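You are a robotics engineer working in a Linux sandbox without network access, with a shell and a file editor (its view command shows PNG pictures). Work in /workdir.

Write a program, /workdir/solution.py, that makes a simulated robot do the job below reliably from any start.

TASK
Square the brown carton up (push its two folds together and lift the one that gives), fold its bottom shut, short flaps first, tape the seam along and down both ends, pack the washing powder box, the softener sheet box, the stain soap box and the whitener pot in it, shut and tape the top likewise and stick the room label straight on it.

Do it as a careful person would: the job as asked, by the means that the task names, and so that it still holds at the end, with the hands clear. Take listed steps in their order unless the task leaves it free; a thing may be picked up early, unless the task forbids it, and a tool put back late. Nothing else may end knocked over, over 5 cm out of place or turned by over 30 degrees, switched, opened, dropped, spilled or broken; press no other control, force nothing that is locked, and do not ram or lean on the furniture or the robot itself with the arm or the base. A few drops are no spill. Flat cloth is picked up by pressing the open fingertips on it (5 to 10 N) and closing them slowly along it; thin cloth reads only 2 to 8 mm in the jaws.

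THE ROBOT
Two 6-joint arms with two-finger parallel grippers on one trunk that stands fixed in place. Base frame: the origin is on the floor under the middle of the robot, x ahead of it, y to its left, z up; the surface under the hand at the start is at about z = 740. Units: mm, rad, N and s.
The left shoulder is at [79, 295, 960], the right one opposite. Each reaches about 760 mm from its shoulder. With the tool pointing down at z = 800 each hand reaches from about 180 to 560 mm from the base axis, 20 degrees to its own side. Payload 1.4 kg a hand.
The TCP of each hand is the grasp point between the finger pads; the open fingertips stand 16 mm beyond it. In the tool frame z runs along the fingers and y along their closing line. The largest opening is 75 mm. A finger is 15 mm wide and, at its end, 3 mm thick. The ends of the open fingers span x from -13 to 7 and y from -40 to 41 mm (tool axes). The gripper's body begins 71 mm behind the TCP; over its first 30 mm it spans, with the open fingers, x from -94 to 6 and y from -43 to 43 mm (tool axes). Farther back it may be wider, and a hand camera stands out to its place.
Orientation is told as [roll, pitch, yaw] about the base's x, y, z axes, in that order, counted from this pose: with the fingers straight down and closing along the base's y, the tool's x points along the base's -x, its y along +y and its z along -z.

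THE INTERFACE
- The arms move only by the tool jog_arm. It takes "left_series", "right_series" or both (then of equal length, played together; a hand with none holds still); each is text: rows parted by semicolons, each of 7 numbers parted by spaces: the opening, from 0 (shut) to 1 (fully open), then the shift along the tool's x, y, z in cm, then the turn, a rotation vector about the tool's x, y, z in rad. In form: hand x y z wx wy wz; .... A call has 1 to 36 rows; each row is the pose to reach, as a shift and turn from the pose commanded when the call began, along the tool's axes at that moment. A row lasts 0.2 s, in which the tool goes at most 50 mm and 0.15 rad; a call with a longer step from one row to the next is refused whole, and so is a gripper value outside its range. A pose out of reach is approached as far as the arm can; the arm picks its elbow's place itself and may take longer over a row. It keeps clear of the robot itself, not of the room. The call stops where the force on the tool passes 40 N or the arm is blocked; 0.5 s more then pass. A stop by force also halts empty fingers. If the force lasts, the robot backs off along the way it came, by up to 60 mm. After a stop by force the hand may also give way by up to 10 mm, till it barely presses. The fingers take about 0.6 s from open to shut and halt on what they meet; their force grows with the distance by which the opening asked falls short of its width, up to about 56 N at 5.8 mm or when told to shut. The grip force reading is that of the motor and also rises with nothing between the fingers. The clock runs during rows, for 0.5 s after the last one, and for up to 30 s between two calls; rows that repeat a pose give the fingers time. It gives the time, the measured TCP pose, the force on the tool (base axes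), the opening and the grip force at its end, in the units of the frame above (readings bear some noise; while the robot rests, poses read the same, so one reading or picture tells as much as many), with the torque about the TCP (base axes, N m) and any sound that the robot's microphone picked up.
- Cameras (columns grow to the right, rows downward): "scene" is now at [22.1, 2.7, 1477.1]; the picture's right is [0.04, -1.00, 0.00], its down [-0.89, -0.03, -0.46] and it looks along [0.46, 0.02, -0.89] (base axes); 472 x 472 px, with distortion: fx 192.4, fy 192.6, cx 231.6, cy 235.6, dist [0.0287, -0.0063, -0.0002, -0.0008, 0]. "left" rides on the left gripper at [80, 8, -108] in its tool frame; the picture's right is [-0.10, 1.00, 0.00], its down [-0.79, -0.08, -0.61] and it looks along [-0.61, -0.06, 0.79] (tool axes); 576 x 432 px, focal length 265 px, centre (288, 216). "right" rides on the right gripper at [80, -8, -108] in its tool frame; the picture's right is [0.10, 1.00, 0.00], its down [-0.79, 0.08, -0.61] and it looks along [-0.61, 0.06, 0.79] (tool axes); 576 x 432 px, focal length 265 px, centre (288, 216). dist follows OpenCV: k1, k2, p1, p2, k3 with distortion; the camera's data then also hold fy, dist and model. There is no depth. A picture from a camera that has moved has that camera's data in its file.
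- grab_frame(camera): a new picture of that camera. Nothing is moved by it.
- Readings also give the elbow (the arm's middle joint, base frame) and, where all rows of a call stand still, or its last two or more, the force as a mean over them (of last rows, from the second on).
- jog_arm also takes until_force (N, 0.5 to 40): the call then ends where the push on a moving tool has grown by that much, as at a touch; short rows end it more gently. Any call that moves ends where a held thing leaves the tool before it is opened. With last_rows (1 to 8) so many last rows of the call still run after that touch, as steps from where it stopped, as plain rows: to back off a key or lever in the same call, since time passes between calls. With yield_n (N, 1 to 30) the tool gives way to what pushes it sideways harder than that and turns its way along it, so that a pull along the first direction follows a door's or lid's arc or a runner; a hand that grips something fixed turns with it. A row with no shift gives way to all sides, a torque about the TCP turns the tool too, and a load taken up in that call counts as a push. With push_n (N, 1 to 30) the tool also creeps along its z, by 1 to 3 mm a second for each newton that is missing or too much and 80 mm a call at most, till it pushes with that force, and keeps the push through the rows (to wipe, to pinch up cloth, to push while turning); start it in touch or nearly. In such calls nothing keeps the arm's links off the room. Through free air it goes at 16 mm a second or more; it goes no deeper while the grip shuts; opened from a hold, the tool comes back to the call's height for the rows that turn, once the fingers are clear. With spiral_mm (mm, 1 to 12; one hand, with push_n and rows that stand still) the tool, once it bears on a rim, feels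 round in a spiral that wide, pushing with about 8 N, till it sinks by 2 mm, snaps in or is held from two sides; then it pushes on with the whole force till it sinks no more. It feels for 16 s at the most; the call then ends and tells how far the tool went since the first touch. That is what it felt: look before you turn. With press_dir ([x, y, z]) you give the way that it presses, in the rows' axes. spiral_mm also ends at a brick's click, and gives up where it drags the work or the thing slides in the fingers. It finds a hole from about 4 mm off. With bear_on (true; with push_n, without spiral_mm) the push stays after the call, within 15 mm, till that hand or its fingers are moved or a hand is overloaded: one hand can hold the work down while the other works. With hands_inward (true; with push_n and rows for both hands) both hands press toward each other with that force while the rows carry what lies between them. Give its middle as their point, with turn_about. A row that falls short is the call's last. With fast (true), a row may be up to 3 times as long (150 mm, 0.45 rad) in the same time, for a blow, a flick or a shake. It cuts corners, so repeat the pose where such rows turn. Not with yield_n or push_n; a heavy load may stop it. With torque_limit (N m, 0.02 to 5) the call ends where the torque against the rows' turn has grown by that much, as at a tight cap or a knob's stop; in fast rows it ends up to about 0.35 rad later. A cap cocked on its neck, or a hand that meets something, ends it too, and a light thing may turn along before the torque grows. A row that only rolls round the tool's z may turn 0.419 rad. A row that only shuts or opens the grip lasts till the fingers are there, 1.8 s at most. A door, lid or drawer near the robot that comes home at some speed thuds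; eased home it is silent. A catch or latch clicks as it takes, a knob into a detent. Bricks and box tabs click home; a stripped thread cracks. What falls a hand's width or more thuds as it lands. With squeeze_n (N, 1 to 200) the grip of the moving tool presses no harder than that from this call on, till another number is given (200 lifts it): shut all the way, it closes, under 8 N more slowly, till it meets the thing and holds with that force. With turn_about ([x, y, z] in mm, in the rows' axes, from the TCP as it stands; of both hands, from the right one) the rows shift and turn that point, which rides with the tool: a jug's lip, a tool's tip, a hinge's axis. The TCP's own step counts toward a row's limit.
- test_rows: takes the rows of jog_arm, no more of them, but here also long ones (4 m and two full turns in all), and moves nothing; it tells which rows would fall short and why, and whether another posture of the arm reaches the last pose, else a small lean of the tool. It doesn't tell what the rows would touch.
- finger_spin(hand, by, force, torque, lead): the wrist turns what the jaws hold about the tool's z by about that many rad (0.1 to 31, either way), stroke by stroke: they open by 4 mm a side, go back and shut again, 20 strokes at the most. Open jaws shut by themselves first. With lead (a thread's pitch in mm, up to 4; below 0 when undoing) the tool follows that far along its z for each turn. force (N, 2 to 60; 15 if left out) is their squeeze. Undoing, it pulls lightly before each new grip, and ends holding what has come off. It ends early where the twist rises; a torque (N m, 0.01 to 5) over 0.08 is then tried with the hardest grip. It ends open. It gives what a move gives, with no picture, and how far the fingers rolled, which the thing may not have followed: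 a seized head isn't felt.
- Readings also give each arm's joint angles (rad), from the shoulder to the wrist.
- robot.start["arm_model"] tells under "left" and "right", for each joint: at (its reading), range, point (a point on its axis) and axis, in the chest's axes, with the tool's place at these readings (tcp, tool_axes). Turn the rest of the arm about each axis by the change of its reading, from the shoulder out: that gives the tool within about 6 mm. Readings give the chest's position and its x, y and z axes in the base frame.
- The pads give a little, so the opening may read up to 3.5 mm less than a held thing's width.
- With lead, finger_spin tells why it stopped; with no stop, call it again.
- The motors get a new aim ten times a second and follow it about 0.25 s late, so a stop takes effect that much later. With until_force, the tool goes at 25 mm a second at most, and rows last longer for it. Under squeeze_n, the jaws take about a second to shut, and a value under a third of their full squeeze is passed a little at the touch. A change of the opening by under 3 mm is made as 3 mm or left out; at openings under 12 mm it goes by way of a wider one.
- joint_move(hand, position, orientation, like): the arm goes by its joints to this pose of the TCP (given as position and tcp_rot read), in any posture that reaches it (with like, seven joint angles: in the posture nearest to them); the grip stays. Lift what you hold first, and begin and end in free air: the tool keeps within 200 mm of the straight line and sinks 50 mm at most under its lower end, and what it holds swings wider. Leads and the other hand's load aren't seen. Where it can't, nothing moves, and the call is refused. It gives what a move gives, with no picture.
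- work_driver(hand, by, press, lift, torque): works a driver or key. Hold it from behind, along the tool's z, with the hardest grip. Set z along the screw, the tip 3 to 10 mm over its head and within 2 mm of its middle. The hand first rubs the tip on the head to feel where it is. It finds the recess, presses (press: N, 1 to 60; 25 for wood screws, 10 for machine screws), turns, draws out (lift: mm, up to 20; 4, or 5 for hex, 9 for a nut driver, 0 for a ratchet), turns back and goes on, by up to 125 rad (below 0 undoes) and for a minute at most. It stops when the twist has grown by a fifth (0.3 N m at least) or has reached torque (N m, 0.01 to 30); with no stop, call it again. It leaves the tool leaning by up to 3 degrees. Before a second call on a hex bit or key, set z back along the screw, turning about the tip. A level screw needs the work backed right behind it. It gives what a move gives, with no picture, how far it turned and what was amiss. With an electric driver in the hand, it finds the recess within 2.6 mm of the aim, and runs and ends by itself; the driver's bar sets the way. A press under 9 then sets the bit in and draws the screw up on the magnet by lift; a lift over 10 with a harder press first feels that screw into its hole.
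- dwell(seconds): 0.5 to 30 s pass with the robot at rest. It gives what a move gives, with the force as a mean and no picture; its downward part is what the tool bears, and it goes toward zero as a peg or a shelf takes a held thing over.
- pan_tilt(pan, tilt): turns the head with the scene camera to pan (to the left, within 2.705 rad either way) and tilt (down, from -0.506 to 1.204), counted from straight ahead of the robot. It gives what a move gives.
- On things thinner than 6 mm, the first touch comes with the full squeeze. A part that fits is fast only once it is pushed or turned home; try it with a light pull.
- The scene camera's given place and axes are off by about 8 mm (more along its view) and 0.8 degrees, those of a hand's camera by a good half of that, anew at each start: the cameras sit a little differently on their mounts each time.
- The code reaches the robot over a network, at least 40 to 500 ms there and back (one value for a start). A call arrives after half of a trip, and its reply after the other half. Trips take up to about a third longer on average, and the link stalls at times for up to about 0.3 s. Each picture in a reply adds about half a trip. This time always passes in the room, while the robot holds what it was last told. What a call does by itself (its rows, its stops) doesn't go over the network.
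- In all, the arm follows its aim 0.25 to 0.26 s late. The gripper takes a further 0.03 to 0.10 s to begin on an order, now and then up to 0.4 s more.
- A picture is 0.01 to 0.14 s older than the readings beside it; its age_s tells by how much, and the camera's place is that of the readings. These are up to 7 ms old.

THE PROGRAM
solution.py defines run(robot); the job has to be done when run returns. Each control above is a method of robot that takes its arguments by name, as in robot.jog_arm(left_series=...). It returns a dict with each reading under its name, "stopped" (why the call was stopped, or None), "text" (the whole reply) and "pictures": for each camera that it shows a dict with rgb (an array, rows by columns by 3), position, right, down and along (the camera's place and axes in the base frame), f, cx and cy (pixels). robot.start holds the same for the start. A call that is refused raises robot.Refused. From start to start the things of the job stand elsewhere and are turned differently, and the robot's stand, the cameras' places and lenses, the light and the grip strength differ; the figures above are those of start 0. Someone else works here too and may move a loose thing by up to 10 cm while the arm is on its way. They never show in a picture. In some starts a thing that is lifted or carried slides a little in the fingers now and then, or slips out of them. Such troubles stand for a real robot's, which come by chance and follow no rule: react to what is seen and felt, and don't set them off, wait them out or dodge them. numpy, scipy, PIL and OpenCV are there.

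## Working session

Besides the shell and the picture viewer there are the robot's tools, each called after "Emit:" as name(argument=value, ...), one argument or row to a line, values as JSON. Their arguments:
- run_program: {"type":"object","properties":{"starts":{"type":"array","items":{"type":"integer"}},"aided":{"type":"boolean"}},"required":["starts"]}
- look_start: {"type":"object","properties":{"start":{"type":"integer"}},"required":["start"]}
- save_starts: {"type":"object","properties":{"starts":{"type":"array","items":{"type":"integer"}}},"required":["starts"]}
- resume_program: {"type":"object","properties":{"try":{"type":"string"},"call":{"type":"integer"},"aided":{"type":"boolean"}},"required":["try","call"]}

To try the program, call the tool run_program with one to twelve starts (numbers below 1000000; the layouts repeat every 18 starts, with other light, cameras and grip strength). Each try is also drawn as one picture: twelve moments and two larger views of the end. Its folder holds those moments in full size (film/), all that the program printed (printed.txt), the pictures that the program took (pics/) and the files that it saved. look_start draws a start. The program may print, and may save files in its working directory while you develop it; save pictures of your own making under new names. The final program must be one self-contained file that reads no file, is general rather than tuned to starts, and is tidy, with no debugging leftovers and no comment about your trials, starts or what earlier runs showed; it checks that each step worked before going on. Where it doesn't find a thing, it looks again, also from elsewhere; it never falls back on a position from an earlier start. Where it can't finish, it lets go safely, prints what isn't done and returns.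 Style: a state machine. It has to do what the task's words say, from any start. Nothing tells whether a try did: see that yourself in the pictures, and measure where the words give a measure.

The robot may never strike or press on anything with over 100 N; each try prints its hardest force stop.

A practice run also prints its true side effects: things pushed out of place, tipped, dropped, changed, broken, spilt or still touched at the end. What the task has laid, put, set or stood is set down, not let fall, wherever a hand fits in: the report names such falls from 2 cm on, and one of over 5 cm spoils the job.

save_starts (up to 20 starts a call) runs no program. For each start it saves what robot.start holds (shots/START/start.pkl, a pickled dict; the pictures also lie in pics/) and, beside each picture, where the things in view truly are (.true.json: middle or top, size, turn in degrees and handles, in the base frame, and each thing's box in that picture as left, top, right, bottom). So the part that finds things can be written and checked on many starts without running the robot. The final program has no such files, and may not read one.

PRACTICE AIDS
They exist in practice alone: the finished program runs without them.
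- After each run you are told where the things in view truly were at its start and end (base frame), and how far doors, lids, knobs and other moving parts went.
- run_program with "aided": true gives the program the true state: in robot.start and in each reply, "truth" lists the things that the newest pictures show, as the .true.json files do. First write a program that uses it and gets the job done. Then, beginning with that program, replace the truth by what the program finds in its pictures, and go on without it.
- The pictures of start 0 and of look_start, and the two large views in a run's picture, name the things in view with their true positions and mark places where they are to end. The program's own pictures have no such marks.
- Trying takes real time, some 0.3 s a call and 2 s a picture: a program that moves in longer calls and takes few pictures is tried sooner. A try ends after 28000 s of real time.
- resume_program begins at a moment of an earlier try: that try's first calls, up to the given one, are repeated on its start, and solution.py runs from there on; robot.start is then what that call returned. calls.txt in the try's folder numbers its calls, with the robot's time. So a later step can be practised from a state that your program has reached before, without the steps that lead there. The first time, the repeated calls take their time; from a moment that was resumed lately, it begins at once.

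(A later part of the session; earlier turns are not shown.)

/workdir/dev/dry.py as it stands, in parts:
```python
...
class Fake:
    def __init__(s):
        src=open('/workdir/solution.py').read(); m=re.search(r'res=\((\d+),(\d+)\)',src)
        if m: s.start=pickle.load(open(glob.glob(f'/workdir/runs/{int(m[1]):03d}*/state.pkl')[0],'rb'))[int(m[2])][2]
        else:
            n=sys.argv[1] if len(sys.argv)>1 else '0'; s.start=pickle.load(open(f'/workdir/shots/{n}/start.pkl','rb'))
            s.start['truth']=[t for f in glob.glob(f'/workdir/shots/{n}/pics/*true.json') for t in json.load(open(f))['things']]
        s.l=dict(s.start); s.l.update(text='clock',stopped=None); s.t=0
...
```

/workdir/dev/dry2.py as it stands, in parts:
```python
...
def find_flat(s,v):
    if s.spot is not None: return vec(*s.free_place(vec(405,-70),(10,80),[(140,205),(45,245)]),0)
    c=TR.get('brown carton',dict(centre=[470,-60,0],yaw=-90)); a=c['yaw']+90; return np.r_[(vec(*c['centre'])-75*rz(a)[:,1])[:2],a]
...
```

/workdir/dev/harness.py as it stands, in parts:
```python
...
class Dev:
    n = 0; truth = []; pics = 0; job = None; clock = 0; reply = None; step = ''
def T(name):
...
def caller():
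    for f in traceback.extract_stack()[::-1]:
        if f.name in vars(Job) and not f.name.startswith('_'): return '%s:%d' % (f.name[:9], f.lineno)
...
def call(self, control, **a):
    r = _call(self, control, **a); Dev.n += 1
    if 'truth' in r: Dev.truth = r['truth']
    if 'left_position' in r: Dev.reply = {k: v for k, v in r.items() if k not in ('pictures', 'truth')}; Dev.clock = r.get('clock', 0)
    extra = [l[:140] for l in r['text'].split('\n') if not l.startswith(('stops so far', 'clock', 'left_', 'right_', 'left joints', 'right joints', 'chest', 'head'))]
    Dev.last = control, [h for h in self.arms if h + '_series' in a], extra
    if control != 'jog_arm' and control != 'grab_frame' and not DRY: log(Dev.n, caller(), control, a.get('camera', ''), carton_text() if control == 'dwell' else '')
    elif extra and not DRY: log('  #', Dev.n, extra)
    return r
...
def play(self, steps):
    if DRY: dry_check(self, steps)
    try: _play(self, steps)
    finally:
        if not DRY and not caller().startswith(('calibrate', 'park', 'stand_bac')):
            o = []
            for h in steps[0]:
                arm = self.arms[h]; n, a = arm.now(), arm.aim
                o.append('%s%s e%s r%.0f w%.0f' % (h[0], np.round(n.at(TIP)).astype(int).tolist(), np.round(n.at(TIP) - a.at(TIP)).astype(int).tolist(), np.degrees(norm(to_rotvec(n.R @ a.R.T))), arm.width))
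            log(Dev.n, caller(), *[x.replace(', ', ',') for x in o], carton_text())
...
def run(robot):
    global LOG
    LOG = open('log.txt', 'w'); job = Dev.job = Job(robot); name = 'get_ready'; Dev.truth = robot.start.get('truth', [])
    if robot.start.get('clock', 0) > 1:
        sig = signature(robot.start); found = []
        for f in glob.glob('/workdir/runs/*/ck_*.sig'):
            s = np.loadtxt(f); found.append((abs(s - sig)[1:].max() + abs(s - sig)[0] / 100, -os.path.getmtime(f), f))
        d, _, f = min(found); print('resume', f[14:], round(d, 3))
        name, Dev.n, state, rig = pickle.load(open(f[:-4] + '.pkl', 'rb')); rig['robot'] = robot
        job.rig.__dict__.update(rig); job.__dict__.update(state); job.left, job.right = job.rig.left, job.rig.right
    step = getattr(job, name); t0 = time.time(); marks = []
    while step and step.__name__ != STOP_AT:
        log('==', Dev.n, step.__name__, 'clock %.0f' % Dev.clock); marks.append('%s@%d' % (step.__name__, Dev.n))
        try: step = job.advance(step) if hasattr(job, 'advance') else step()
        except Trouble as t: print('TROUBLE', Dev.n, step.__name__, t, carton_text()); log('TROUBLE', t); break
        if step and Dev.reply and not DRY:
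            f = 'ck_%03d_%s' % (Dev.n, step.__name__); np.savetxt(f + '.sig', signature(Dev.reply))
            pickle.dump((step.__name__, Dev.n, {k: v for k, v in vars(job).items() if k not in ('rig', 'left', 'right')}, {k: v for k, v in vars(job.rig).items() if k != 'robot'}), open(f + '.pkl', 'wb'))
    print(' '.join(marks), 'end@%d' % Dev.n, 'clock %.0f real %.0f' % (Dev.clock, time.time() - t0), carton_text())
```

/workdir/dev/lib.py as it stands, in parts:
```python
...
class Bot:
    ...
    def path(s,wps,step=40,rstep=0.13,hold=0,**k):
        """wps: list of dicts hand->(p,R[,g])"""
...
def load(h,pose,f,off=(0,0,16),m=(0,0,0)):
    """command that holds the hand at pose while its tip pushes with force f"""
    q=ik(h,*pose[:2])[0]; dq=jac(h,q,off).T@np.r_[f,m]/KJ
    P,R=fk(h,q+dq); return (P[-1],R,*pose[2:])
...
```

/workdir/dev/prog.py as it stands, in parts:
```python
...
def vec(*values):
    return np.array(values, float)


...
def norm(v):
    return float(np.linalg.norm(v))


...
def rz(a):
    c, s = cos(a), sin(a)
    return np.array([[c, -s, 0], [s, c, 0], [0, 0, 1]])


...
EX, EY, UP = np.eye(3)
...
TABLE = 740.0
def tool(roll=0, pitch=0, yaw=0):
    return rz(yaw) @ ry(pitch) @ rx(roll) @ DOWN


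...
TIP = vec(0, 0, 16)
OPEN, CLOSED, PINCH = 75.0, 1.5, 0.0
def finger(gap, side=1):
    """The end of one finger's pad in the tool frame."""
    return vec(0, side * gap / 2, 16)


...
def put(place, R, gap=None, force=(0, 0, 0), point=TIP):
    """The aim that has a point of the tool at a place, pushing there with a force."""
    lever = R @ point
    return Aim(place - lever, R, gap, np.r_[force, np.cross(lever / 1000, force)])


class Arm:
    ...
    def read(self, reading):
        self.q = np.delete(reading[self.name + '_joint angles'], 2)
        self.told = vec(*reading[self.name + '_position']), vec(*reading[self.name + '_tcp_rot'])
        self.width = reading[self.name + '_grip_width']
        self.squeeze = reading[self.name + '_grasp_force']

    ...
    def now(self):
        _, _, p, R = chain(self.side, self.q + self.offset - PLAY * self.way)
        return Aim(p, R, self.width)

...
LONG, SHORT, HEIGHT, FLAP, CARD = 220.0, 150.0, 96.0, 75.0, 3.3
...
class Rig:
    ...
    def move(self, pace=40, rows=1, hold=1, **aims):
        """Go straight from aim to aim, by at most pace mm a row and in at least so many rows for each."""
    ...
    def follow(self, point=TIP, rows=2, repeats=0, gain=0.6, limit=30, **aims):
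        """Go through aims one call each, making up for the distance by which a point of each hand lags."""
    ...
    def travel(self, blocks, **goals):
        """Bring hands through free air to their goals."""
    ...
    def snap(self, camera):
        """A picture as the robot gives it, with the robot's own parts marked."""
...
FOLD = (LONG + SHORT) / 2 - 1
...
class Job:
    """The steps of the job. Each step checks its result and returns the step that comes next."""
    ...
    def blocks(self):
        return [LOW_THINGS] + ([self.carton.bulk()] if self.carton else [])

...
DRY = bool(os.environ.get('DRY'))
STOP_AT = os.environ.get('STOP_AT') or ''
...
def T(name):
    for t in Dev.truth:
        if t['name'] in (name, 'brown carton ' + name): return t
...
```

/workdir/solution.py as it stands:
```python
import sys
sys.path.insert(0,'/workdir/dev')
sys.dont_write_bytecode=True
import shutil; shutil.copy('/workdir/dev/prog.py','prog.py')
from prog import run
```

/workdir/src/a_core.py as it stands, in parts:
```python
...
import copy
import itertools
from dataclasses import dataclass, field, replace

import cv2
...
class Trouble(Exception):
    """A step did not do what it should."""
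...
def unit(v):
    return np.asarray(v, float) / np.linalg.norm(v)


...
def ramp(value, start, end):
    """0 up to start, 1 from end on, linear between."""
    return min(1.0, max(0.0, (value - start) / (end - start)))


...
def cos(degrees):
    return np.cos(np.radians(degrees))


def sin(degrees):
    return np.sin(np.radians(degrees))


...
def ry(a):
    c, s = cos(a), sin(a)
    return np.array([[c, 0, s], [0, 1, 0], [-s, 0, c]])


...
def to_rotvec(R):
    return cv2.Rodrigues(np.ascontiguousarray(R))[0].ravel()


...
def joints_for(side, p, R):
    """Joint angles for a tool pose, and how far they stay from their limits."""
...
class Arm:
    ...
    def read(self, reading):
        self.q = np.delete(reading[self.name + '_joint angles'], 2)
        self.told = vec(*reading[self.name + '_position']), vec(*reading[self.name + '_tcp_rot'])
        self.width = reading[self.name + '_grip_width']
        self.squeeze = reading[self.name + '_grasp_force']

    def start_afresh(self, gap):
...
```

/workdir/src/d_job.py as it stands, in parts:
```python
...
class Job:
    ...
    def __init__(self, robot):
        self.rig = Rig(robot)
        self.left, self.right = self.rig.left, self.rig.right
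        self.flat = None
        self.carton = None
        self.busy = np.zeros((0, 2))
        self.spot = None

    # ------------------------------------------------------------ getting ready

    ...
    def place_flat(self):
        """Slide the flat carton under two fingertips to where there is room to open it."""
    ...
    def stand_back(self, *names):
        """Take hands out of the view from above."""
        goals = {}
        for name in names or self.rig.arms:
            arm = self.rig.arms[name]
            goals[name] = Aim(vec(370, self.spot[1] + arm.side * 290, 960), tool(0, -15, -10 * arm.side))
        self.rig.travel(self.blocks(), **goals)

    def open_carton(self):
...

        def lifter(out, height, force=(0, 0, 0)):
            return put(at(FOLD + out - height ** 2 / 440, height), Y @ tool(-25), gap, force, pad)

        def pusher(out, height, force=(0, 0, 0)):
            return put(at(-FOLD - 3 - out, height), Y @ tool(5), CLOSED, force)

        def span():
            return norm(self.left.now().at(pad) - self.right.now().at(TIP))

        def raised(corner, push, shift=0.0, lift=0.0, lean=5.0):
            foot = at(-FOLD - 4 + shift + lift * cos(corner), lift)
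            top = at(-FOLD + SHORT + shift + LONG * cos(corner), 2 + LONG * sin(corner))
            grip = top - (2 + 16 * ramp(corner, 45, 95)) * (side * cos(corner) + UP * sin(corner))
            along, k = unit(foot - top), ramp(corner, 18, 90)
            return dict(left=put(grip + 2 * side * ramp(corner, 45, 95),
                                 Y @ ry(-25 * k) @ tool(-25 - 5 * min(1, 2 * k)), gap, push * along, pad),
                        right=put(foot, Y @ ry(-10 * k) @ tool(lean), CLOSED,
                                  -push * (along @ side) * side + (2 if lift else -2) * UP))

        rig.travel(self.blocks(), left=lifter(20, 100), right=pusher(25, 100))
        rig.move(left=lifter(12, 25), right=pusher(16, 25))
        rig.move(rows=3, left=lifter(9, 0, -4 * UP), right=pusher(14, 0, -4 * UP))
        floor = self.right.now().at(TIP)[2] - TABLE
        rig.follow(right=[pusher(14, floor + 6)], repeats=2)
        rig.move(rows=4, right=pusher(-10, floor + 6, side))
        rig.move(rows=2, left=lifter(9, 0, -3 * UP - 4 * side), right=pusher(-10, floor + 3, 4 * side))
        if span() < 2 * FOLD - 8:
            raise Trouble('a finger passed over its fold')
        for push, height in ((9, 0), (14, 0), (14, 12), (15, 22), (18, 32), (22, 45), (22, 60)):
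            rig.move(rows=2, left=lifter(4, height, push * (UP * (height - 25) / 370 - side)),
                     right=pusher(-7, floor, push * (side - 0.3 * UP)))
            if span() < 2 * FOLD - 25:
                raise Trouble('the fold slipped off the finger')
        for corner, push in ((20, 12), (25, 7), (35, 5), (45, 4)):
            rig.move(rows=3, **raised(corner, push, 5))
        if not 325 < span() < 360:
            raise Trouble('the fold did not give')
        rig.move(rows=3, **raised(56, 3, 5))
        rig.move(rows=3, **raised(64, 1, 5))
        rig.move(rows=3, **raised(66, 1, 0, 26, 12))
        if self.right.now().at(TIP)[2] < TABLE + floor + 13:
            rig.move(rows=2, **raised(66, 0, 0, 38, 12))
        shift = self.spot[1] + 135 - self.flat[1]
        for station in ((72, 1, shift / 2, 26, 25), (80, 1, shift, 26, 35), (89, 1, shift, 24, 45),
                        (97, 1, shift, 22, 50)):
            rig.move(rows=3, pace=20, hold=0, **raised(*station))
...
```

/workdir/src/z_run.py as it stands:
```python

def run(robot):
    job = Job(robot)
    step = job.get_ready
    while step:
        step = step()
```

```bash
cd /workdir && for s in 0 8 12; do echo "--- $s"; sed -n '/== .* open_carton/,$p' runs/076_start$s/log.txt | head -20 | cut -c1-170; done; echo; echo "--- 075/12 for comparison is above"
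```

```text
--- 0
== 50 open_carton clock 126
51 open_cart:1007 l[411,82,849] e[0,2,0] r0 w40 r[414,-295,841] e[-2,0,1] r1 w2 B(406,-161,751) L(406,24,748) 
52 open_cart:1008 l[405,93,770] e[-6,0,-3] r1 w40 r[414,-286,767] e[-1,1,2] r0 w2 B(406,-161,751) L(406,24,748) 
53 open_cart:1009 l[404,98,745] e[-7,6,-3] r2 w40 r[413,-286,736] e[-2,-2,-4] r1 w2 B(406,-161,751) L(406,24,748) 
54 open_cart:1011 r[411,-284,736] e[-4,0,-5] r1 w2 B(406,-161,751) L(406,24,748) 
55 open_cart:1011 r[414,-282,740] e[-3,3,-4] r1 w2 B(406,-161,751) L(406,24,748) 
56 open_cart:1012 r[413,-260,738] e[-2,0,-3] r1 w2 B(406,-147,751) L(406,38,749) 
57 open_cart:1013 l[405,96,746] e[-6,4,-3] r1 w40 r[414,-259,738] e[-1,2,0] r1 w1 B(406,-146,750) L(406,39,750) 
58 open_cart:1017 l[408,93,748] e[-4,6,0] r1 w41 r[412,-258,736] e[-3,5,1] r1 w1 B(406,-147,750) L(407,38,752) 
59 open_cart:1017 l[408,91,749] e[-4,5,0] r1 w41 r[413,-257,736] e[-2,7,0] r1 w1 B(406,-147,750) L(407,38,753) 
60 open_cart:1017 l[404,91,751] e[-7,5,-9] r2 w41 r[413,-257,736] e[-2,7,0] r1 w1 B(405,-147,750) L(405,38,755) 
61 open_cart:1017 l[403,90,762] e[-8,5,-9] r2 w41 r[412,-257,735] e[-3,7,0] r1 w1 B(405,-147,754) L(405,38,763) 
62 open_cart:1017 l[403,88,773] e[-8,4,-7] r2 w41 r[412,-256,736] e[-3,7,0] r1 w0 B(405,-148,757) L(405,37,772) 
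63 open_cart:1017 l[407,86,793] e[-4,4,0] r1 w41 r[412,-255,736] e[-3,8,0] r2 w0 B(406,-149,762) L(408,35,787) 
64 open_cart:1017 l[408,82,813] e[-4,4,5] r1 w41 r[412,-255,736] e[-3,8,0] r2 w0 B(406,-150,769) L(408,32,804) 
65 open_cart:1022 l[403,75,815] e[-8,1,-10] r2 w40 r[411,-255,735] e[-4,11,-5] r2 w1 B(405,-149,774) L(405,30,817) 
66 open_cart:1022 l[408,68,836] e[-4,0,-7] r1 w40 r[412,-256,735] e[-3,10,-5] r2 w1 B(406,-151,781) L(407,25,837) 
67 open_cart:1022 l[407,46,871] e[-4,-2,-5] r1 w40 r[413,-257,736] e[-2,10,-4] r2 w1 B(404,-156,795) L(404,12,873) 
68 open_cart:1022 l[404,20,898] e[-6,-4,-7] r2 w40 r[413,-257,735] e[-2,9,-5] r2 w2 B(403,-162,805) L(401,-5,903) 
69 open_cart:1025 l[407,-13,920] e[-3,-3,-10] r1 w40 r[413,-259,735] e[-2,8,-5] r2 w2 B(405,-170,815) L(407,-26,931) 
--- 8
== 48 open_carton clock 112
49 open_cart:1007 l[415,91,849] e[0,-1,1] r0 w40 r[403,-283,841] e[0,0,1] r0 w1 mid(401,-80,746) y-92 t0 
50 open_cart:1008 l[410,105,773] e[-5,1,-1] r1 w40 r[401,-273,765] e[-3,1,0] r1 w1 mid(401,-80,746) y-92 t0 
51 open_cart:1009 l[410,109,746] e[-6,6,-2] r1 w39 r[399,-274,738] e[-5,-1,-2] r1 w1 mid(401,-80,746) y-92 t0 
52 open_cart:1011 r[401,-271,740] e[-2,2,-5] r1 w1 mid(401,-80,746) y-92 t0 
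53 open_cart:1011 r[401,-273,742] e[-4,1,-5] r1 w1 mid(401,-80,746) y-92 t0 
54 open_cart:1011 r[402,-274,743] e[-4,0,-5] r1 w1 mid(401,-80,746) y-92 t0 
55 open_cart:1012 r[403,-253,743] e[-1,-4,-1] r1 w0 mid(401,-74,747) y-92 t0 
56 open_cart:1013 l[413,107,748] e[-2,4,0] r1 w40 r[401,-253,741] e[-4,-4,0] r1 w0 mid(402,-74,747) y-93 t1 
57 open_cart:1017 l[415,104,750] e[-1,6,2] r1 w40 r[400,-251,739] e[-4,1,1] r1 w0 mid(402,-74,747) y-94 t2 
58 open_cart:1017 l[416,102,751] e[0,4,2] r1 w41 r[400,-250,739] e[-5,2,1] r1 w0 mid(403,-75,748) y-94 t2 
59 open_cart:1017 l[416,102,755] e[0,4,-5] r1 w41 r[400,-250,739] e[-5,2,1] r1 w0 mid(403,-75,749) y-94 t3 
60 open_cart:1017 l[415,101,762] e[0,4,-9] r1 w41 r[399,-250,739] e[-5,2,0] r1 w0 mid(403,-75,753) y-94 t4 
61 open_cart:1017 l[416,99,774] e[0,4,-6] r1 w41 r[400,-249,739] e[-5,2,1] r1 w0 mid(402,-75,758) y-94 t5 
62 open_cart:1017 l[414,96,793] e[-1,3,0] r0 w41 r[399,-249,739] e[-5,3,1] r1 w0 mid(402,-76,768) y-94 t9 
63 open_cart:1017 l[415,93,812] e[0,3,4] r0 w41 r[399,-249,739] e[-5,3,1] r1 w0 mid(402,-78,778) y-94 t12 
64 open_cart:1022 l[411,85,817] e[-3,-1,-8] r1 w40 r[399,-249,738] e[-5,6,-2] r1 w0 mid(401,-79,788) y-94 t15 
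  # 65 ['stopped in row 3 (left hand): the held thing left the tool; the commanded pose is now the measured one']
66 open_cart:1022 l[415,79,838] e[0,0,-4] r0 w40 r[399,-252,738] e[-5,3,-2] r1 w0 mid(402,-83,801) y-94 t19 
67 open_cart:1022 l[414,56,874] e[1,-4,-2] r1 w40 r[400,-250,738] e[-4,4,-2] r1 w0 mid(401,-91,824) y-94 t26 
--- 12
== 46 open_carton clock 113
47 open_cart:1007 l[411,115,848] e[2,0,-1] r0 w40 r[402,-260,842] e[0,0,2] r1 w1 mid(412,-49,746) y-92 t0 
48 open_cart:1008 l[404,130,768] e[-5,1,-5] r1 w40 r[397,-250,763] e[-6,1,-2] r1 w1 mid(412,-49,746) y-92 t0 
49 open_cart:1009 l[403,132,746] e[-6,5,-2] r2 w40 r[395,-251,738] e[-7,-2,-2] r1 w1 mid(412,-49,746) y-92 t0 
50 open_cart:1011 r[402,-249,743] e[0,0,-1] r0 w1 mid(412,-49,746) y-92 t0 
51 open_cart:1012 r[402,-229,745] e[-1,-4,1] r1 w1 mid(411,-38,746) y-92 t0 
52 open_cart:1013 l[404,131,748] e[-5,4,-1] r1 w40 r[405,-227,744] e[2,-2,3] r0 w1 mid(412,-38,746) y-92 t0 
53 open_cart:1017 l[407,128,750] e[-2,6,2] r1 w41 r[403,-227,743] e[1,1,5] r0 w0 mid(413,-38,747) y-92 t0 
54 open_cart:1017 l[408,126,752] e[-1,5,3] r1 w41 r[403,-225,742] e[0,3,4] r0 w0 mid(413,-38,746) y-93 t1 
55 open_cart:1017 l[406,126,757] e[-3,4,-4] r1 w41 r[403,-226,739] e[0,2,1] r0 w0 mid(413,-39,747) y-92 t2 
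56 open_cart:1017 l[405,126,764] e[-4,5,-7] r1 w41 r[403,-226,739] e[0,2,1] r0 w0 mid(412,-39,750) y-92 t3 
57 open_cart:1017 l[405,124,777] e[-4,4,-4] r1 w41 r[403,-224,739] e[1,4,1] r1 w0 mid(412,-39,757) y-92 t5 
58 open_cart:1017 l[404,120,796] e[-5,3,2] r1 w42 r[403,-223,739] e[1,5,1] r1 w0 mid(412,-40,767) y-92 t8 
59 open_cart:1017 l[405,118,814] e[-4,4,5] r1 w42 r[404,-224,739] e[2,4,1] r1 w0 mid(412,-42,775) y-92 t11 
60 open_cart:1022 l[402,118,817] e[-6,9,-8] r2 w40 r[403,-226,739] e[0,5,-1] r0 w0 mid(411,-42,777) y-92 t11 
61 open_cart:1022 l[403,116,835] e[-5,14,-8] r2 w40 r[403,-228,739] e[0,3,-1] r0 w1 mid(411,-45,787) y-92 t14 
62 open_cart:1022 l[400,108,864] e[-8,24,-12] r5 w40 r[403,-229,739] e[0,2,-1] r0 w0 mid(409,-50,801) y-91 t19 
63 open_cart:1022 l[404,95,895] e[-2,35,-11] r7 w40 r[403,-231,738] e[0,0,-2] r1 w0 mid(411,-57,817) y-92 t24 
TROUBLE the fold did not give

--- 075/12 for comparison is above
```

```bash
cd /workdir && cat > dev/build.py <<'E'
"""build.py [final | STOP_AT] [exp]: writes solution.py"""
import sys,glob
src=''.join(open(f).read() for f in sorted(glob.glob('/workdir/src/[a-y]_*.py')))
args=sys.argv[1:]; exp=open('/workdir/dev/exp.py').read() if 'exp' in args else ''
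arg=([a for a in args if a!='exp']+[''])[0]
if arg=='final': out=src+open('/workdir/src/z_run.py').read()
else:
    open('/workdir/dev/prog.py','w').write(src+open('/workdir/dev/harness.py').read().replace('@STOP@',arg)+exp)
    out="import sys\nsys.path.insert(0,'/workdir/dev')\nsys.dont_write_bytecode=True\nimport shutil; shutil.copy('/workdir/dev/prog.py','prog.py')\nfrom prog import run\n"
open('/workdir/solution.py','w').write(out)
E
cat > dev/exp.py <<'E'
def theta():
    for n in ('left wall','right wall','back wall'):
        t=T(n)
        if t and 'now' in t: return t['now'] if n!='back wall' else 180-t['now']
def open_carton(self):
    rig=self.rig
    def variant(name,lgap,ltilt,lz,rtilt,rz_,first_lift):
        if not DRY:
            f,b=T('brown carton'),T('back wall'); m=(vec(*f['centre'])+vec(*b['centre']))/2
            if not hasattr(self,'m0'): self.m0=m-vec(self.flat[0],self.flat[1],0)
            self.flat=vec(*(m-self.m0)[:2],f['yaw']+90)
        Y=rz(self.flat[2]); side=Y[:,1]; pad=finger(lgap)
        at=lambda y,z: vec(*self.flat[:2],TABLE)+y*side+z*UP
        L=lambda out,h,f=(0,0,0): put(at(FOLD+out-h**2/740,h),Y@tool(-ltilt),lgap,f,pad)
        Rr=lambda out,h,f=(0,0,0): put(at(-FOLD-3-out,h),Y@tool(rtilt),CLOSED,f)
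        lo=6 if lgap<5 else 0
        rig.travel(self.blocks(),left=L(20+lo,60),right=Rr(25,60))
        rig.move(left=L(12+lo,22),right=Rr(16,22))
        rig.move(rows=3,left=L(9+lo,0,-4*UP),right=Rr(12,0,-4*UP))
        fl=self.left.now().at(pad)[2]-TABLE; fr=self.right.now().at(TIP)[2]-TABLE
        o=[]
        if first_lift:
            rig.move(rows=3,left=L(9+lo,fl+3)); rig.move(rows=4,left=L(-12,fl+1,-2*side)); rig.move(rows=3,left=L(-14,fl+25,-1*side))
            base=25
        else:
            if lz: rig.follow(left=[L(9+lo,fl+lz+2)],repeats=2)
            rig.follow(right=[Rr(12,fr+rz_+3)],repeats=2)
            rig.move(rows=4,right=Rr(-8,fr+rz_+2,side)); base=0
        lout=(self.left.now().at(pad)-at(FOLD,0))@side+base**2/740; rout=(at(-FOLD-3,0)-self.right.now().at(TIP))@side
        if first_lift: lout=-14
        zl=self.left.now().at(pad)[2]-TABLE-fl; zr=self.right.now().at(TIP)[2]-TABLE-fr
        for push,h in ((4,0),(8,0),(8,12),(8,30),(12,30),(16,30),(20,30),(24,30),(28,30),(31,30)):
            h=max(h,base)
            try: rig.move(rows=2,left=L(lout-2,fl+lz+h,push*(UP*(h-25)/370-side)),right=Rr(rout-2,fr+rz_,push*(side-(0.3 if rz_==0 else 0)*UP)))
            except Trouble as t: o.append('stop'); break
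            sp=norm(self.left.now().at(pad)-self.right.now().at(TIP))
            o.append('%d/%d:%.1f(%d)'%(push,h,theta() or 0,sp))
            if not DRY and ((theta() or 0)>6 or sp<350): break
        print(name,'floor %.1f %.1f z %.1f %.1f'%(fl,fr,zl,zr),*o)
        rig.move(rows=3,left=L(lout,fl+8),right=Rr(rout+3,fr+5))
        rig.move(rows=3,left=L(lout+25,fl+12),right=Rr(rout+20,fr+12))
        rig.move(rows=2,left=L(lout+25,60),right=Rr(rout+20,60)); rig.snap('scene')
    variant('V2 left corner',CLOSED,30,0,5,0,False)
    variant('V3 both corner',CLOSED,30,0,30,5,False)
    variant('V4 pad',40,25,0,5,0,False)
    variant('V5 pad, right corner high',40,25,0,30,5,False)
    variant('V1 pad lifted, right corner',40,25,0,30,0,True)
Job.open_carton=open_carton
E
python dev/build.py exp && timeout 300 python dev/dry2.py 12 2>&1 | cut -c1-150 | tail -8
```

```text
V2 left corner floor 0.0 0.0 z 0.0 2.0 4/0:0.0(374) 8/0:0.0(374) 8/12:0.0(373) 8/30:0.0(373) 12/30:0.0(373) 16/30:0.0(373) 20/30:0.0(373) 24/30:0.0(37
V3 both corner floor -0.0 0.0 z 0.0 7.0 4/0:0.0(374) 8/0:0.0(374) 8/12:0.0(373) 8/30:0.0(373) 12/30:0.0(373) 16/30:0.0(373) 20/30:0.0(373) 24/30:0.0(3
V4 pad floor -0.0 0.0 z 0.0 2.0 4/0:0.0(368) 8/0:0.0(368) 8/12:0.0(368) 8/30:0.0(368) 12/30:0.0(368) 16/30:0.0(368) 20/30:0.0(368) 24/30:0.0(368) 28/3
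V5 pad, right corner high floor 0.0 0.0 z 0.0 7.0 4/0:0.0(368) 8/0:0.0(368) 8/12:0.0(367) 8/30:0.0(367) 12/30:0.0(367) 16/30:0.0(367) 20/30:0.0(367) 2
V1 pad lifted, right corner floor 0.0 -0.0 z 25.0 0.0 4/25:0.0(365) 8/25:0.0(365) 8/25:0.0(365) 8/30:0.0(365) 12/30:0.0(365) 16/30:0.0(365) 20/30:0.0(
get_ready@0 calibrate@5 place_flat@38 open_carton@46 end@142 clock 256 real 2  
```

Emit:
resume_program(
  try="076_start12",
  call=46,
  aided=true,
)

```text
start 12: the program ran to its end; ended at 233 s after 95 calls; force stops 0; side effects: none; picture: runs/077_start12/film.png
truly, at the start (base frame, mm): brown carton middle [335.0, 14.0, 742.0], turned -97.0 degrees; washing powder box middle [558.0, 283.0, 760.0], turned 77.0 degrees; brown carton inside top [293.0, 19.0, 818.0], turned -97.0 degrees; softener sheet box middle [475.0, 302.0, 757.0], turned 77.0 degrees; stain soap box middle [377.0, 280.0, 757.0], turned 77.0 degrees; whitener pot middle [396.0, 364.0, 764.0], turned 77.0 degrees; room label middle [576.0, -403.0, 815.0], turned -82.0 degrees; brown carton back wall middle [316.0, -135.0, 751.0], turned to 178.0 degrees (shut 90.0, open 0.0); brown carton back top flap middle [402.0, -146.0, 751.0], turned to 0.0 degrees (shut 90.0, open 0.0); brown carton back bottom flap middle [230.0, -124.0, 751.0], turned to 0.0 degrees (shut 90.0, open 0.0); brown carton left wall middle [339.0, 48.0, 748.0], turned to 2.0 degrees (shut 90.0, open 0.0); brown carton front top flap middle [420.0, 3.0, 742.0], turned to 0.0 degrees (shut 90.0, open 0.0); brown carton front bottom flap middle [249.0, 24.0, 742.0], turned to 0.0 degrees (shut 90.0, open 0.0); brown carton left top flap middle [421.0, 38.0, 748.0], turned to 0.0 degrees (shut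 90.0, open 0.0); brown carton left bottom flap middle [257.0, 59.0, 748.0], turned to 0.0 degrees (shut 90.0, open 0.0); red tape gun middle [341.0, -372.0, 769.0], turned -3.0 degrees
truly, at the end (base frame, mm): brown carton middle [399.0, 61.0, 742.0], turned -88.0 degrees; washing powder box middle [558.0, 283.0, 760.0], turned 77.0 degrees; brown carton inside top [357.0, 60.0, 818.0], turned -88.0 degrees; softener sheet box middle [476.0, 303.0, 757.0], turned 77.0 degrees; stain soap box middle [377.0, 281.0, 757.0], turned 77.0 degrees; whitener pot middle [397.0, 365.0, 764.0], turned 77.0 degrees; room label middle [576.0, -403.0, 815.0], turned -82.0 degrees; brown carton left wall middle [398.0, 96.0, 748.0], turned to 2.0 degrees (shut 90.0, open 0.0); brown carton right wall middle [404.0, -124.0, 744.0], turned to 2.0 degrees (shut 90.0, open 0.0); brown carton left top flap middle [480.0, 99.0, 748.0], turned to 0.1 degrees (shut 90.0, open 0.0); brown carton right bottom flap middle [322.0, -126.0, 745.0], turned to 0.3 degrees (shut 90.0, open 0.0); brown carton left bottom flap middle [315.0, 94.0, 748.0], turned to 0.1 degrees (shut 90.0, open 0.0); red tape gun middle [341.0, -372.0, 769.0], turned -3.0 degrees; brown carton back wall middle [403.0, -89.0, 751.0], turned to 178.0 degrees (shut 90.0, open 0.0); brown carton front top flap middle [485.0, 64.0, 742.0], turned to 0.0 degrees (shut 90.0, open 0.0); goods tray middle [473.0, 303.0, 746.0], turned 77.0 degrees
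truly, parts that move: brown carton back wall turns from 90 (shut) to 0 (open) degrees: 178 at the start, 171.9 to 178 on the way, 178 at the end; brown carton back top flap turns from 90 (shut) to 0 (open) degrees: 0 at the start, 0 to 0 on the way, 0 at the end; brown carton back bottom flap turns from 90 (shut) to 0 (open) degrees: 0 at the start, 0 to 0 on the way, 0 at the end; brown carton left wall turns from 90 (shut) to 0 (open) degrees: 2 at the start, 2 to 8.1 on the way, 2 at the end; brown carton front top flap turns from 90 (shut) to 0 (open) degrees: 0 at the start, 0 to 0 on the way, 0 at the end; brown carton front bottom flap turns from 90 (shut) to 0 (open) degrees: 0 at the start, 0 to 0.1 on the way, 0.1 at the end; brown carton left top flap turns from 90 (shut) to 0 (open) degrees: 0 at the start, 0 to 0.1 on the way, 0.1 at the end; brown carton left bottom flap turns from 90 (shut) to 0 (open) degrees: 0 at the start, 0 to 0.1 on the way, 0.1 at the end
resume 076_start12/ck_046_open_carton.sig 0.001
V2 left corner floor -2.1 -2.6 z 0.0 5.7 4/0:2.0(380) 8/0:2.0(377) 8/12:2.0(378) 8/30:2.0(378) 12/30:2.0(376) 16/30:2.0(373) 20/30:2.0(371) 24/30:2.0(368) 28/30:7.2(365)
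V3 both corner floor -1.8 -0.9 z -0.2 2.9 4/0:2.0(380) 8/0:2.0(378) 8/12:2.0(377) 8/30:2.0(378) 12/30:2.0(375) 16/30:2.0(372) 20/30:2.0(370) 24/30:7.8(366)
V4 pad floor -1.7 -2.4 z -0.4 6.2 4/0:2.0(376) 8/0:2.0(375) 8/12:2.0(374) 8/30:2.0(375) 12/30:2.0(372) 16/30:2.0(369) 20/30:2.0(366) 24/30:2.0(363) 28/30:2.0(361) 31/30:7.0(358)
V5 pad, right corner high floor -2.4 -1.2 z 0.0 3.6 4/0:2.0(376) 8/0:2.0(373) 8/12:2.0(373) 8/30:2.0(373) 12/30:2.0(371) 16/30:2.0(368) 20/30:2.0(366) 24/30:2.0(362) 28/30:2.0(361) 31/30:2.0(359)
V1 pad lifted, right corner floor -2.3 -0.8 z 20.5 -0.0 4/25:2.0(375) 8/25:2.0(372) 8/25:2.0(372) 8/30:2.0(372) 12/30:2.0(371) 16/30:2.0(367) 20/30:2.0(365) 24/30:2.0(362) 28/30:8.1(360)
open_carton@46 end@141 clock 233 real 183 mid(401,-14,746) y-88 t0
```

```bash
cd /workdir && cat > dev/exp.py <<'E'
def theta():
    for n in ('left wall','right wall','back wall'):
        t=T(n)
        if t and 'now' in t: return t['now'] if n!='back wall' else 180-t['now']
def open_carton(self):
    rig=self.rig
    def variant(name,lgap,ltilt,lz,rtilt,rz_,turnl,turnr):
        Y=rz(self.flat[2]); side=Y[:,1]; pad=finger(lgap)
        at=lambda y,z: vec(*self.flat[:2],TABLE)+y*side+z*UP
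        L=lambda out,h,f=(0,0,0),d=0: put(at(FOLD+out-h**2/740,h),Y@tool(-ltilt+d),lgap,f,pad)
        Rr=lambda out,h,f=(0,0,0),d=0: put(at(-FOLD-3-out,h),Y@tool(rtilt+d),CLOSED,f)
        lo=6 if lgap<5 else 0
        rig.travel(self.blocks(),left=L(20+lo,80),right=Rr(25,80))
        rig.move(left=L(12+lo,22),right=Rr(16,22))
        rig.move(rows=3,left=L(4+lo,0,-4*UP),right=Rr(12,0,-4*UP))
        fl=self.left.now().at(pad)[2]-TABLE; fr=self.right.now().at(TIP)[2]-TABLE
        o=[]
        if lz: rig.follow(point=pad,left=[L(4+lo,fl+lz+2)],repeats=2)
        rig.follow(right=[Rr(12,fr+rz_+3)],repeats=2)
        rig.move(rows=4,right=Rr(-8,fr+rz_+2,side))
        lout=(self.left.now().at(pad)-at(FOLD,0))@side; rout=(at(-FOLD-3,0)-self.right.now().at(TIP))@side
        zl=self.left.now().at(pad)[2]-TABLE-fl; zr=self.right.now().at(TIP)[2]-TABLE-fr
        for k,(push,h) in enumerate(((4,0),(8,0),(10,14),(12,30),(15,30),(18,30),(21,30),(24,30),(27,30),(30,30),(33,30))):
            d=max(0,k-3)
            try: rig.move(rows=2,left=L(lout-2-.3*push,fl+lz+h,push*(UP*(h-25)/370-side),d*turnl),right=Rr(rout-2-.3*push,fr+rz_,push*(side-(0.3 if rz_==0 else 0)*UP),d*turnr))
            except Trouble as t: o.append('stop'); break
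            sp=norm(self.left.now().at(pad)-self.right.now().at(TIP))
            if k>2: o.append('%d:%.1f(%d)'%(push,theta() or 0,sp))
            if not DRY and ((theta() or 0)>6 or sp<345): break
        print(name,'floor %.1f %.1f z %.1f %.1f'%(fl,fr,zl,zr),*o)
        rig.move(rows=3,left=L(lout+8,fl+25,-8*side),right=Rr(rout-10,fr+5,8*side))
        rig.move(rows=3,left=L(lout-6,fl+4),right=Rr(rout+8,fr+8))
        rig.move(rows=3,left=L(lout+25,fl+12),right=Rr(rout+25,fr+12))
        rig.move(rows=2,left=L(lout+25,80),right=Rr(rout+25,80)); self.stand_back(); self.flat=self.find_flat(rig.snap('scene')); self.place_flat()
    variant('W1 075',40,25,3,5,0,0,0)
    variant('W2 075+turn',40,30,3,5,0,2.5,2.5)
    variant('W3 pad+turn',40,30,0,5,0,2.5,2.5)
    variant('W4 45+turn',40,45,0,5,0,2.5,2.5)
    variant('W5 45+back',40,45,0,25,0,0,-2.5)
Job.open_carton=open_carton
E
python dev/build.py exp && timeout 300 python dev/dry2.py 0 2>&1 | cut -c1-150 | tail -8
```

```text
W1 075 floor 0.0 0.0 z 5.0 2.0 12:0.0(355) 15:0.0(354) 18:0.0(352) 21:0.0(350) 24:0.0(348) 27:0.0(346) 30:0.0(345) 33:0.0(343)
W2 075+turn floor 0.0 -0.0 z 5.0 2.0 12:0.0(355) 15:0.0(354) 18:0.0(352) 21:0.0(350) 24:0.0(348) 27:0.0(346) 30:0.0(345) 33:0.0(343)
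W3 pad+turn floor 0.0 -0.0 z 0.0 2.0 12:0.0(355) 15:0.0(354) 18:0.0(352) 21:0.0(350) 24:0.0(348) 27:0.0(346) 30:0.0(345) 33:0.0(343)
W4 45+turn floor 0.0 0.0 z 0.0 2.0 12:0.0(355) 15:0.0(354) 18:0.0(352) 21:0.0(350) 24:0.0(348) 27:0.0(346) 30:0.0(345) 33:0.0(343)
W5 45+back floor 0.0 0.0 z 0.0 2.0 12:0.0(355) 15:0.0(354) 18:0.0(352) 21:0.0(350) 24:0.0(348) 27:0.0(346) 30:0.0(345) 33:0.0(343)
get_ready@0 calibrate@6 place_flat@40 open_carton@49 end@161 clock 299 real 3  
```

Emit:
resume_program(
  try="076_start0",
  call=50,
  aided=true,
)

```text
start 0: the program ran to its end; ended at 323 s after 125 calls; force stops 0; side effects: none; picture: runs/078_start0/film.png
truly, at the start (base frame, mm): brown carton middle [308.0, -19.0, 742.0], turned -90.0 degrees; washing powder box middle [401.0, 391.0, 760.0], turned 145.0 degrees; brown carton inside top [266.0, -19.0, 818.0], turned -90.0 degrees; softener sheet box middle [352.0, 321.0, 757.0], turned 145.0 degrees; stain soap box middle [335.0, 222.0, 757.0], turned 145.0 degrees; whitener pot middle [264.0, 271.0, 764.0], turned 145.0 degrees; room label middle [550.0, -365.0, 815.0], turned -108.0 degrees; brown carton left bottom flap middle [226.0, 17.0, 748.0], turned to 0.0 degrees (shut 90.0, open 0.0); brown carton left wall middle [308.0, 16.0, 748.0], turned to 2.0 degrees (shut 90.0, open 0.0); brown carton front bottom flap middle [222.0, -18.0, 742.0], turned to 0.0 degrees (shut 90.0, open 0.0); brown carton left top flap middle [391.0, 16.0, 748.0], turned to 0.0 degrees (shut 90.0, open 0.0); brown carton front top flap middle [395.0, -19.0, 742.0], turned to 0.0 degrees (shut 90.0, open 0.0); brown carton back bottom flap middle [221.0, -168.0, 751.0], turned to 0.0 degrees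 (shut 90.0, open 0.0); brown carton back wall middle [307.0, -169.0, 751.0], turned to 178.0 degrees (shut 90.0, open 0.0); goods tray middle [350.0, 319.0, 746.0], turned 145.0 degrees; brown carton back top flap middle [394.0, -169.0, 751.0], turned to 0.0 degrees (shut 90.0, open 0.0)
truly, at the end (base frame, mm): brown carton middle [419.0, 2.0, 742.0], turned -93.0 degrees; washing powder box middle [401.0, 398.0, 760.0], turned 144.0 degrees; brown carton inside top [377.0, 4.0, 818.0], turned -93.0 degrees; softener sheet box middle [351.0, 329.0, 757.0], turned 144.0 degrees; stain soap box middle [332.0, 230.0, 757.0], turned 144.0 degrees; whitener pot middle [262.0, 280.0, 764.0], turned 144.0 degrees; room label middle [550.0, -365.0, 815.0], turned -108.0 degrees; red tape gun middle [302.0, -385.0, 769.0], turned -17.0 degrees; goods tray middle [349.0, 328.0, 746.0], turned 144.0 degrees; brown carton right bottom flap middle [327.0, -179.0, 745.0], turned to 0.2 degrees (shut 90.0, open 0.0); brown carton right wall middle [409.0, -183.0, 744.0], turned to 2.0 degrees (shut 90.0, open 0.0); brown carton back bottom flap middle [325.0, -143.0, 751.0], turned to 0.1 degrees (shut 90.0, open 0.0); brown carton back wall middle [411.0, -148.0, 751.0], turned to 178.0 degrees (shut 90.0, open 0.0); brown carton right top flap middle [492.0, -187.0, 745.0], turned to 0.4 degrees (shut 90.0, open 0.0); label feeder middle [575.0, -373.0, 777.0], turned -108.0 degrees; brown carton left bottom flap middle [339.0, 41.0, 748.0], turned to 0.2 degrees (shut 90.0, open 0.0)
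truly, parts that move: brown carton left bottom flap turns from 90 (shut) to 0 (open) degrees: 0 at the start, 0 to 0.3 on the way, 0.2 at the end; brown carton left wall turns from 90 (shut) to 0 (open) degrees: 2 at the start, 2 to 9.5 on the way, 2 at the end; brown carton front bottom flap turns from 90 (shut) to 0 (open) degrees: 0 at the start, 0 to 0.2 on the way, 0.1 at the end; brown carton left top flap turns from 90 (shut) to 0 (open) degrees: 0 at the start, 0 to 0.3 on the way, 0.1 at the end; brown carton front top flap turns from 90 (shut) to 0 (open) degrees: 0 at the start, 0 to 0.3 on the way, 0.3 at the end; brown carton back bottom flap turns from 90 (shut) to 0 (open) degrees: 0 at the start, 0 to 0.3 on the way, 0.1 at the end; brown carton back wall turns from 90 (shut) to 0 (open) degrees: 178 at the start, 170.5 to 178 on the way, 178 at the end; brown carton back top flap turns from 90 (shut) to 0 (open) degrees: 0 at the start, -0.3 to 0.1 on the way, -0.3 at the end
resume 076_start0/ck_050_open_carton.sig 0.003
W1 075 floor -2.3 -4.8 z 5.3 0.3
W2 075+turn floor -2.3 -4.8 z 6.4 3.8 12:2.0(367) 15:2.0(245)
W3 pad+turn floor -2.8 -4.5 z -0.1 2.5 12:2.0(369) 15:2.0(365) 18:2.0(362) 21:2.0(360) 24:2.0(358) 27:9.5(355)
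W4 45+turn floor -2.1 -4.8 z 0.2 1.1
W5 45+back floor -2.2 -3.2 z 0.1 -0.4 12:2.0(369) 15:2.0(367) 18:2.0(365) 21:2.0(363) 24:6.8(362)
open_carton@50 end@175 clock 323 real 239 mid(415,-73,746) y-93 t0
```

```bash
cd /workdir
python - <<'E'
p='src/a_core.py'; s=open(p).read()
s=s.replace("        self.squeeze = reading[self.name + '_grasp_force']\n","        self.force = vec(*reading[self.name + '_wrist_force'])\n")
open(p,'w').write(s)
p='src/d_job.py'; s=open(p).read()
a=s.index("        def lifter(out, height"); b=s.index("        rig.move(rows=3, **raised(56, 3, 5))")
s=s[:a]+'''        def lifter(out, height, force=(0, 0, 0)):
            return put(at(FOLD + out - height ** 2 / 440, height), Y @ tool(-tilt), gap, force, pad)

        def pusher(out, height, force=(0, 0, 0)):
            return put(at(-FOLD - 3 - out, height), Y @ tool(5), CLOSED, force)

        def span():
            return norm(self.left.now().at(pad) - self.right.now().at(TIP))

        def squeeze(push, height):
            rig.move(rows=2, left=lifter(6 - 0.3 * push, height, push * (UP * (height - 25) / 370 - side)),
                     right=pusher(-9 - 0.3 * push, floor, push * (side - 0.2 * UP)))
            if span() < 2 * FOLD - 22 - 0.6 * push:
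                raise Trouble('a finger slipped over its fold')

        def raised(corner, push, shift=0.0, lift=0.0, lean=5.0):
            foot = at(-FOLD - 4 + shift + lift * cos(corner), lift)
            top = at(-FOLD + SHORT + shift + LONG * cos(corner), 2 + LONG * sin(corner))
            grip = top - (2 + 16 * ramp(corner, 45, 95)) * (side * cos(corner) + UP * sin(corner))
            along, k = unit(foot - top), ramp(corner, 18, 90)
            return dict(left=put(grip + 2 * side * ramp(corner, 45, 95),
                                 Y @ ry(-25 * k) @ tool(-30 - (tilt - 30) * (1 - k)), gap, push * along, pad),
                        right=put(foot, Y @ ry(-10 * k) @ tool(lean), CLOSED,
                                  -push * (along @ side) * side + (2 if lift else -2) * UP))

        self.tries['opening'] += 1
        tilt = 30 if self.tries['opening'] % 2 else 42
        rig.travel(self.blocks(), left=lifter(20, 100), right=pusher(25, 100))
        rig.move(left=lifter(10, 25), right=pusher(16, 25))
        rig.move(rows=3, left=lifter(6, 0, -4 * UP), right=pusher(14, 0, -4 * UP))
        floor = self.right.now().at(TIP)[2] - TABLE
        rig.follow(right=[pusher(14, floor + 9)], repeats=1)
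        rig.move(rows=4, right=pusher(-9, floor + 7, side))
        for push, height in ((4, 0), (8, 0), (10, 14), (14, 28), (21, 30)):
            squeeze(push, height)
        while push < 36 and max(norm(arm.force) for arm in rig.arms.values()) < 34:
            push, height = push + 3, height + 1.5
            squeeze(push, height)
        squeeze(push - 4, 50)
        squeeze(16, 64)
        for corner, push in ((20, 12), (25, 7), (35, 5), (45, 4)):
            rig.move(rows=3, **raised(corner, push, 5))
        if span() > 358:
            for height in (110, 70, 30, 6):
                rig.move(rows=3, left=lifter(6 + height ** 2 / 1100, height, -4 * side))
            raise Trouble('the fold did not give')
'''+s[b:]
s=s.replace("        self.spot = None\n","        self.spot = None\n        self.tries = Counter()\n")
open(p,'w').write(s)
p='src/a_core.py'; s=open(p).read()
s=s.replace("import itertools\n","import itertools\nfrom collections import Counter\n")
open(p,'w').write(s)
p='dev/harness.py'; s=open(p).read()
s=s.replace("    Dev.last = control,","""    if control == 'jog_arm' and not DRY: Dev.pending = True
    Dev.last = control,""")
s=s.replace("""    finally:
        if not DRY and""","""    finally:
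        if not DRY:
            for h in steps[0]:
                a = self.arms[h]; Dev.data.append((Dev.n, caller(), h, joints_for(a.side, *a.sent)[0], a.q.copy(), a.way.copy(), a.friction.copy(), a.aim.load.copy(), a.weight, a.force.copy(), len(steps)))
        if not DRY and""")
s=s.replace("reply = None; step = ''","reply = None; step = ''; data = []")
s=s.replace("    print(' '.join(marks),","    if not DRY: pickle.dump(Dev.data, open('data.pkl', 'wb'))\n    print(' '.join(marks),")
s=s.replace("r%.0f w%.0f' % (h[0]","r%.0f w%.0f F%.0f' % (h[0]").replace("np.degrees(norm(to_rotvec(n.R @ a.R.T))), arm.width))","np.degrees(norm(to_rotvec(n.R @ a.R.T))), arm.width, norm(arm.force)))")
s=s.replace("job.rig.__dict__.update(rig); job.__dict__.update(state);","job.rig.__dict__.update(rig); job.__dict__.update(state); [a.read(robot.start) for a in job.rig.arms.values()];")
open(p,'w').write(s)
E
cat > dev/stubs.py <<'E'
E
python dev/build.py && timeout 300 python dev/dry2.py 0 2>&1 | cut -c1-150 | tail -8
```

```text
get_ready@0 calibrate@6 place_flat@40 open_carton@49 stand_up@79 square_up@86 fold_short_flaps@95 fold_long_flaps@128 end@141 clock 297 real 3  
```

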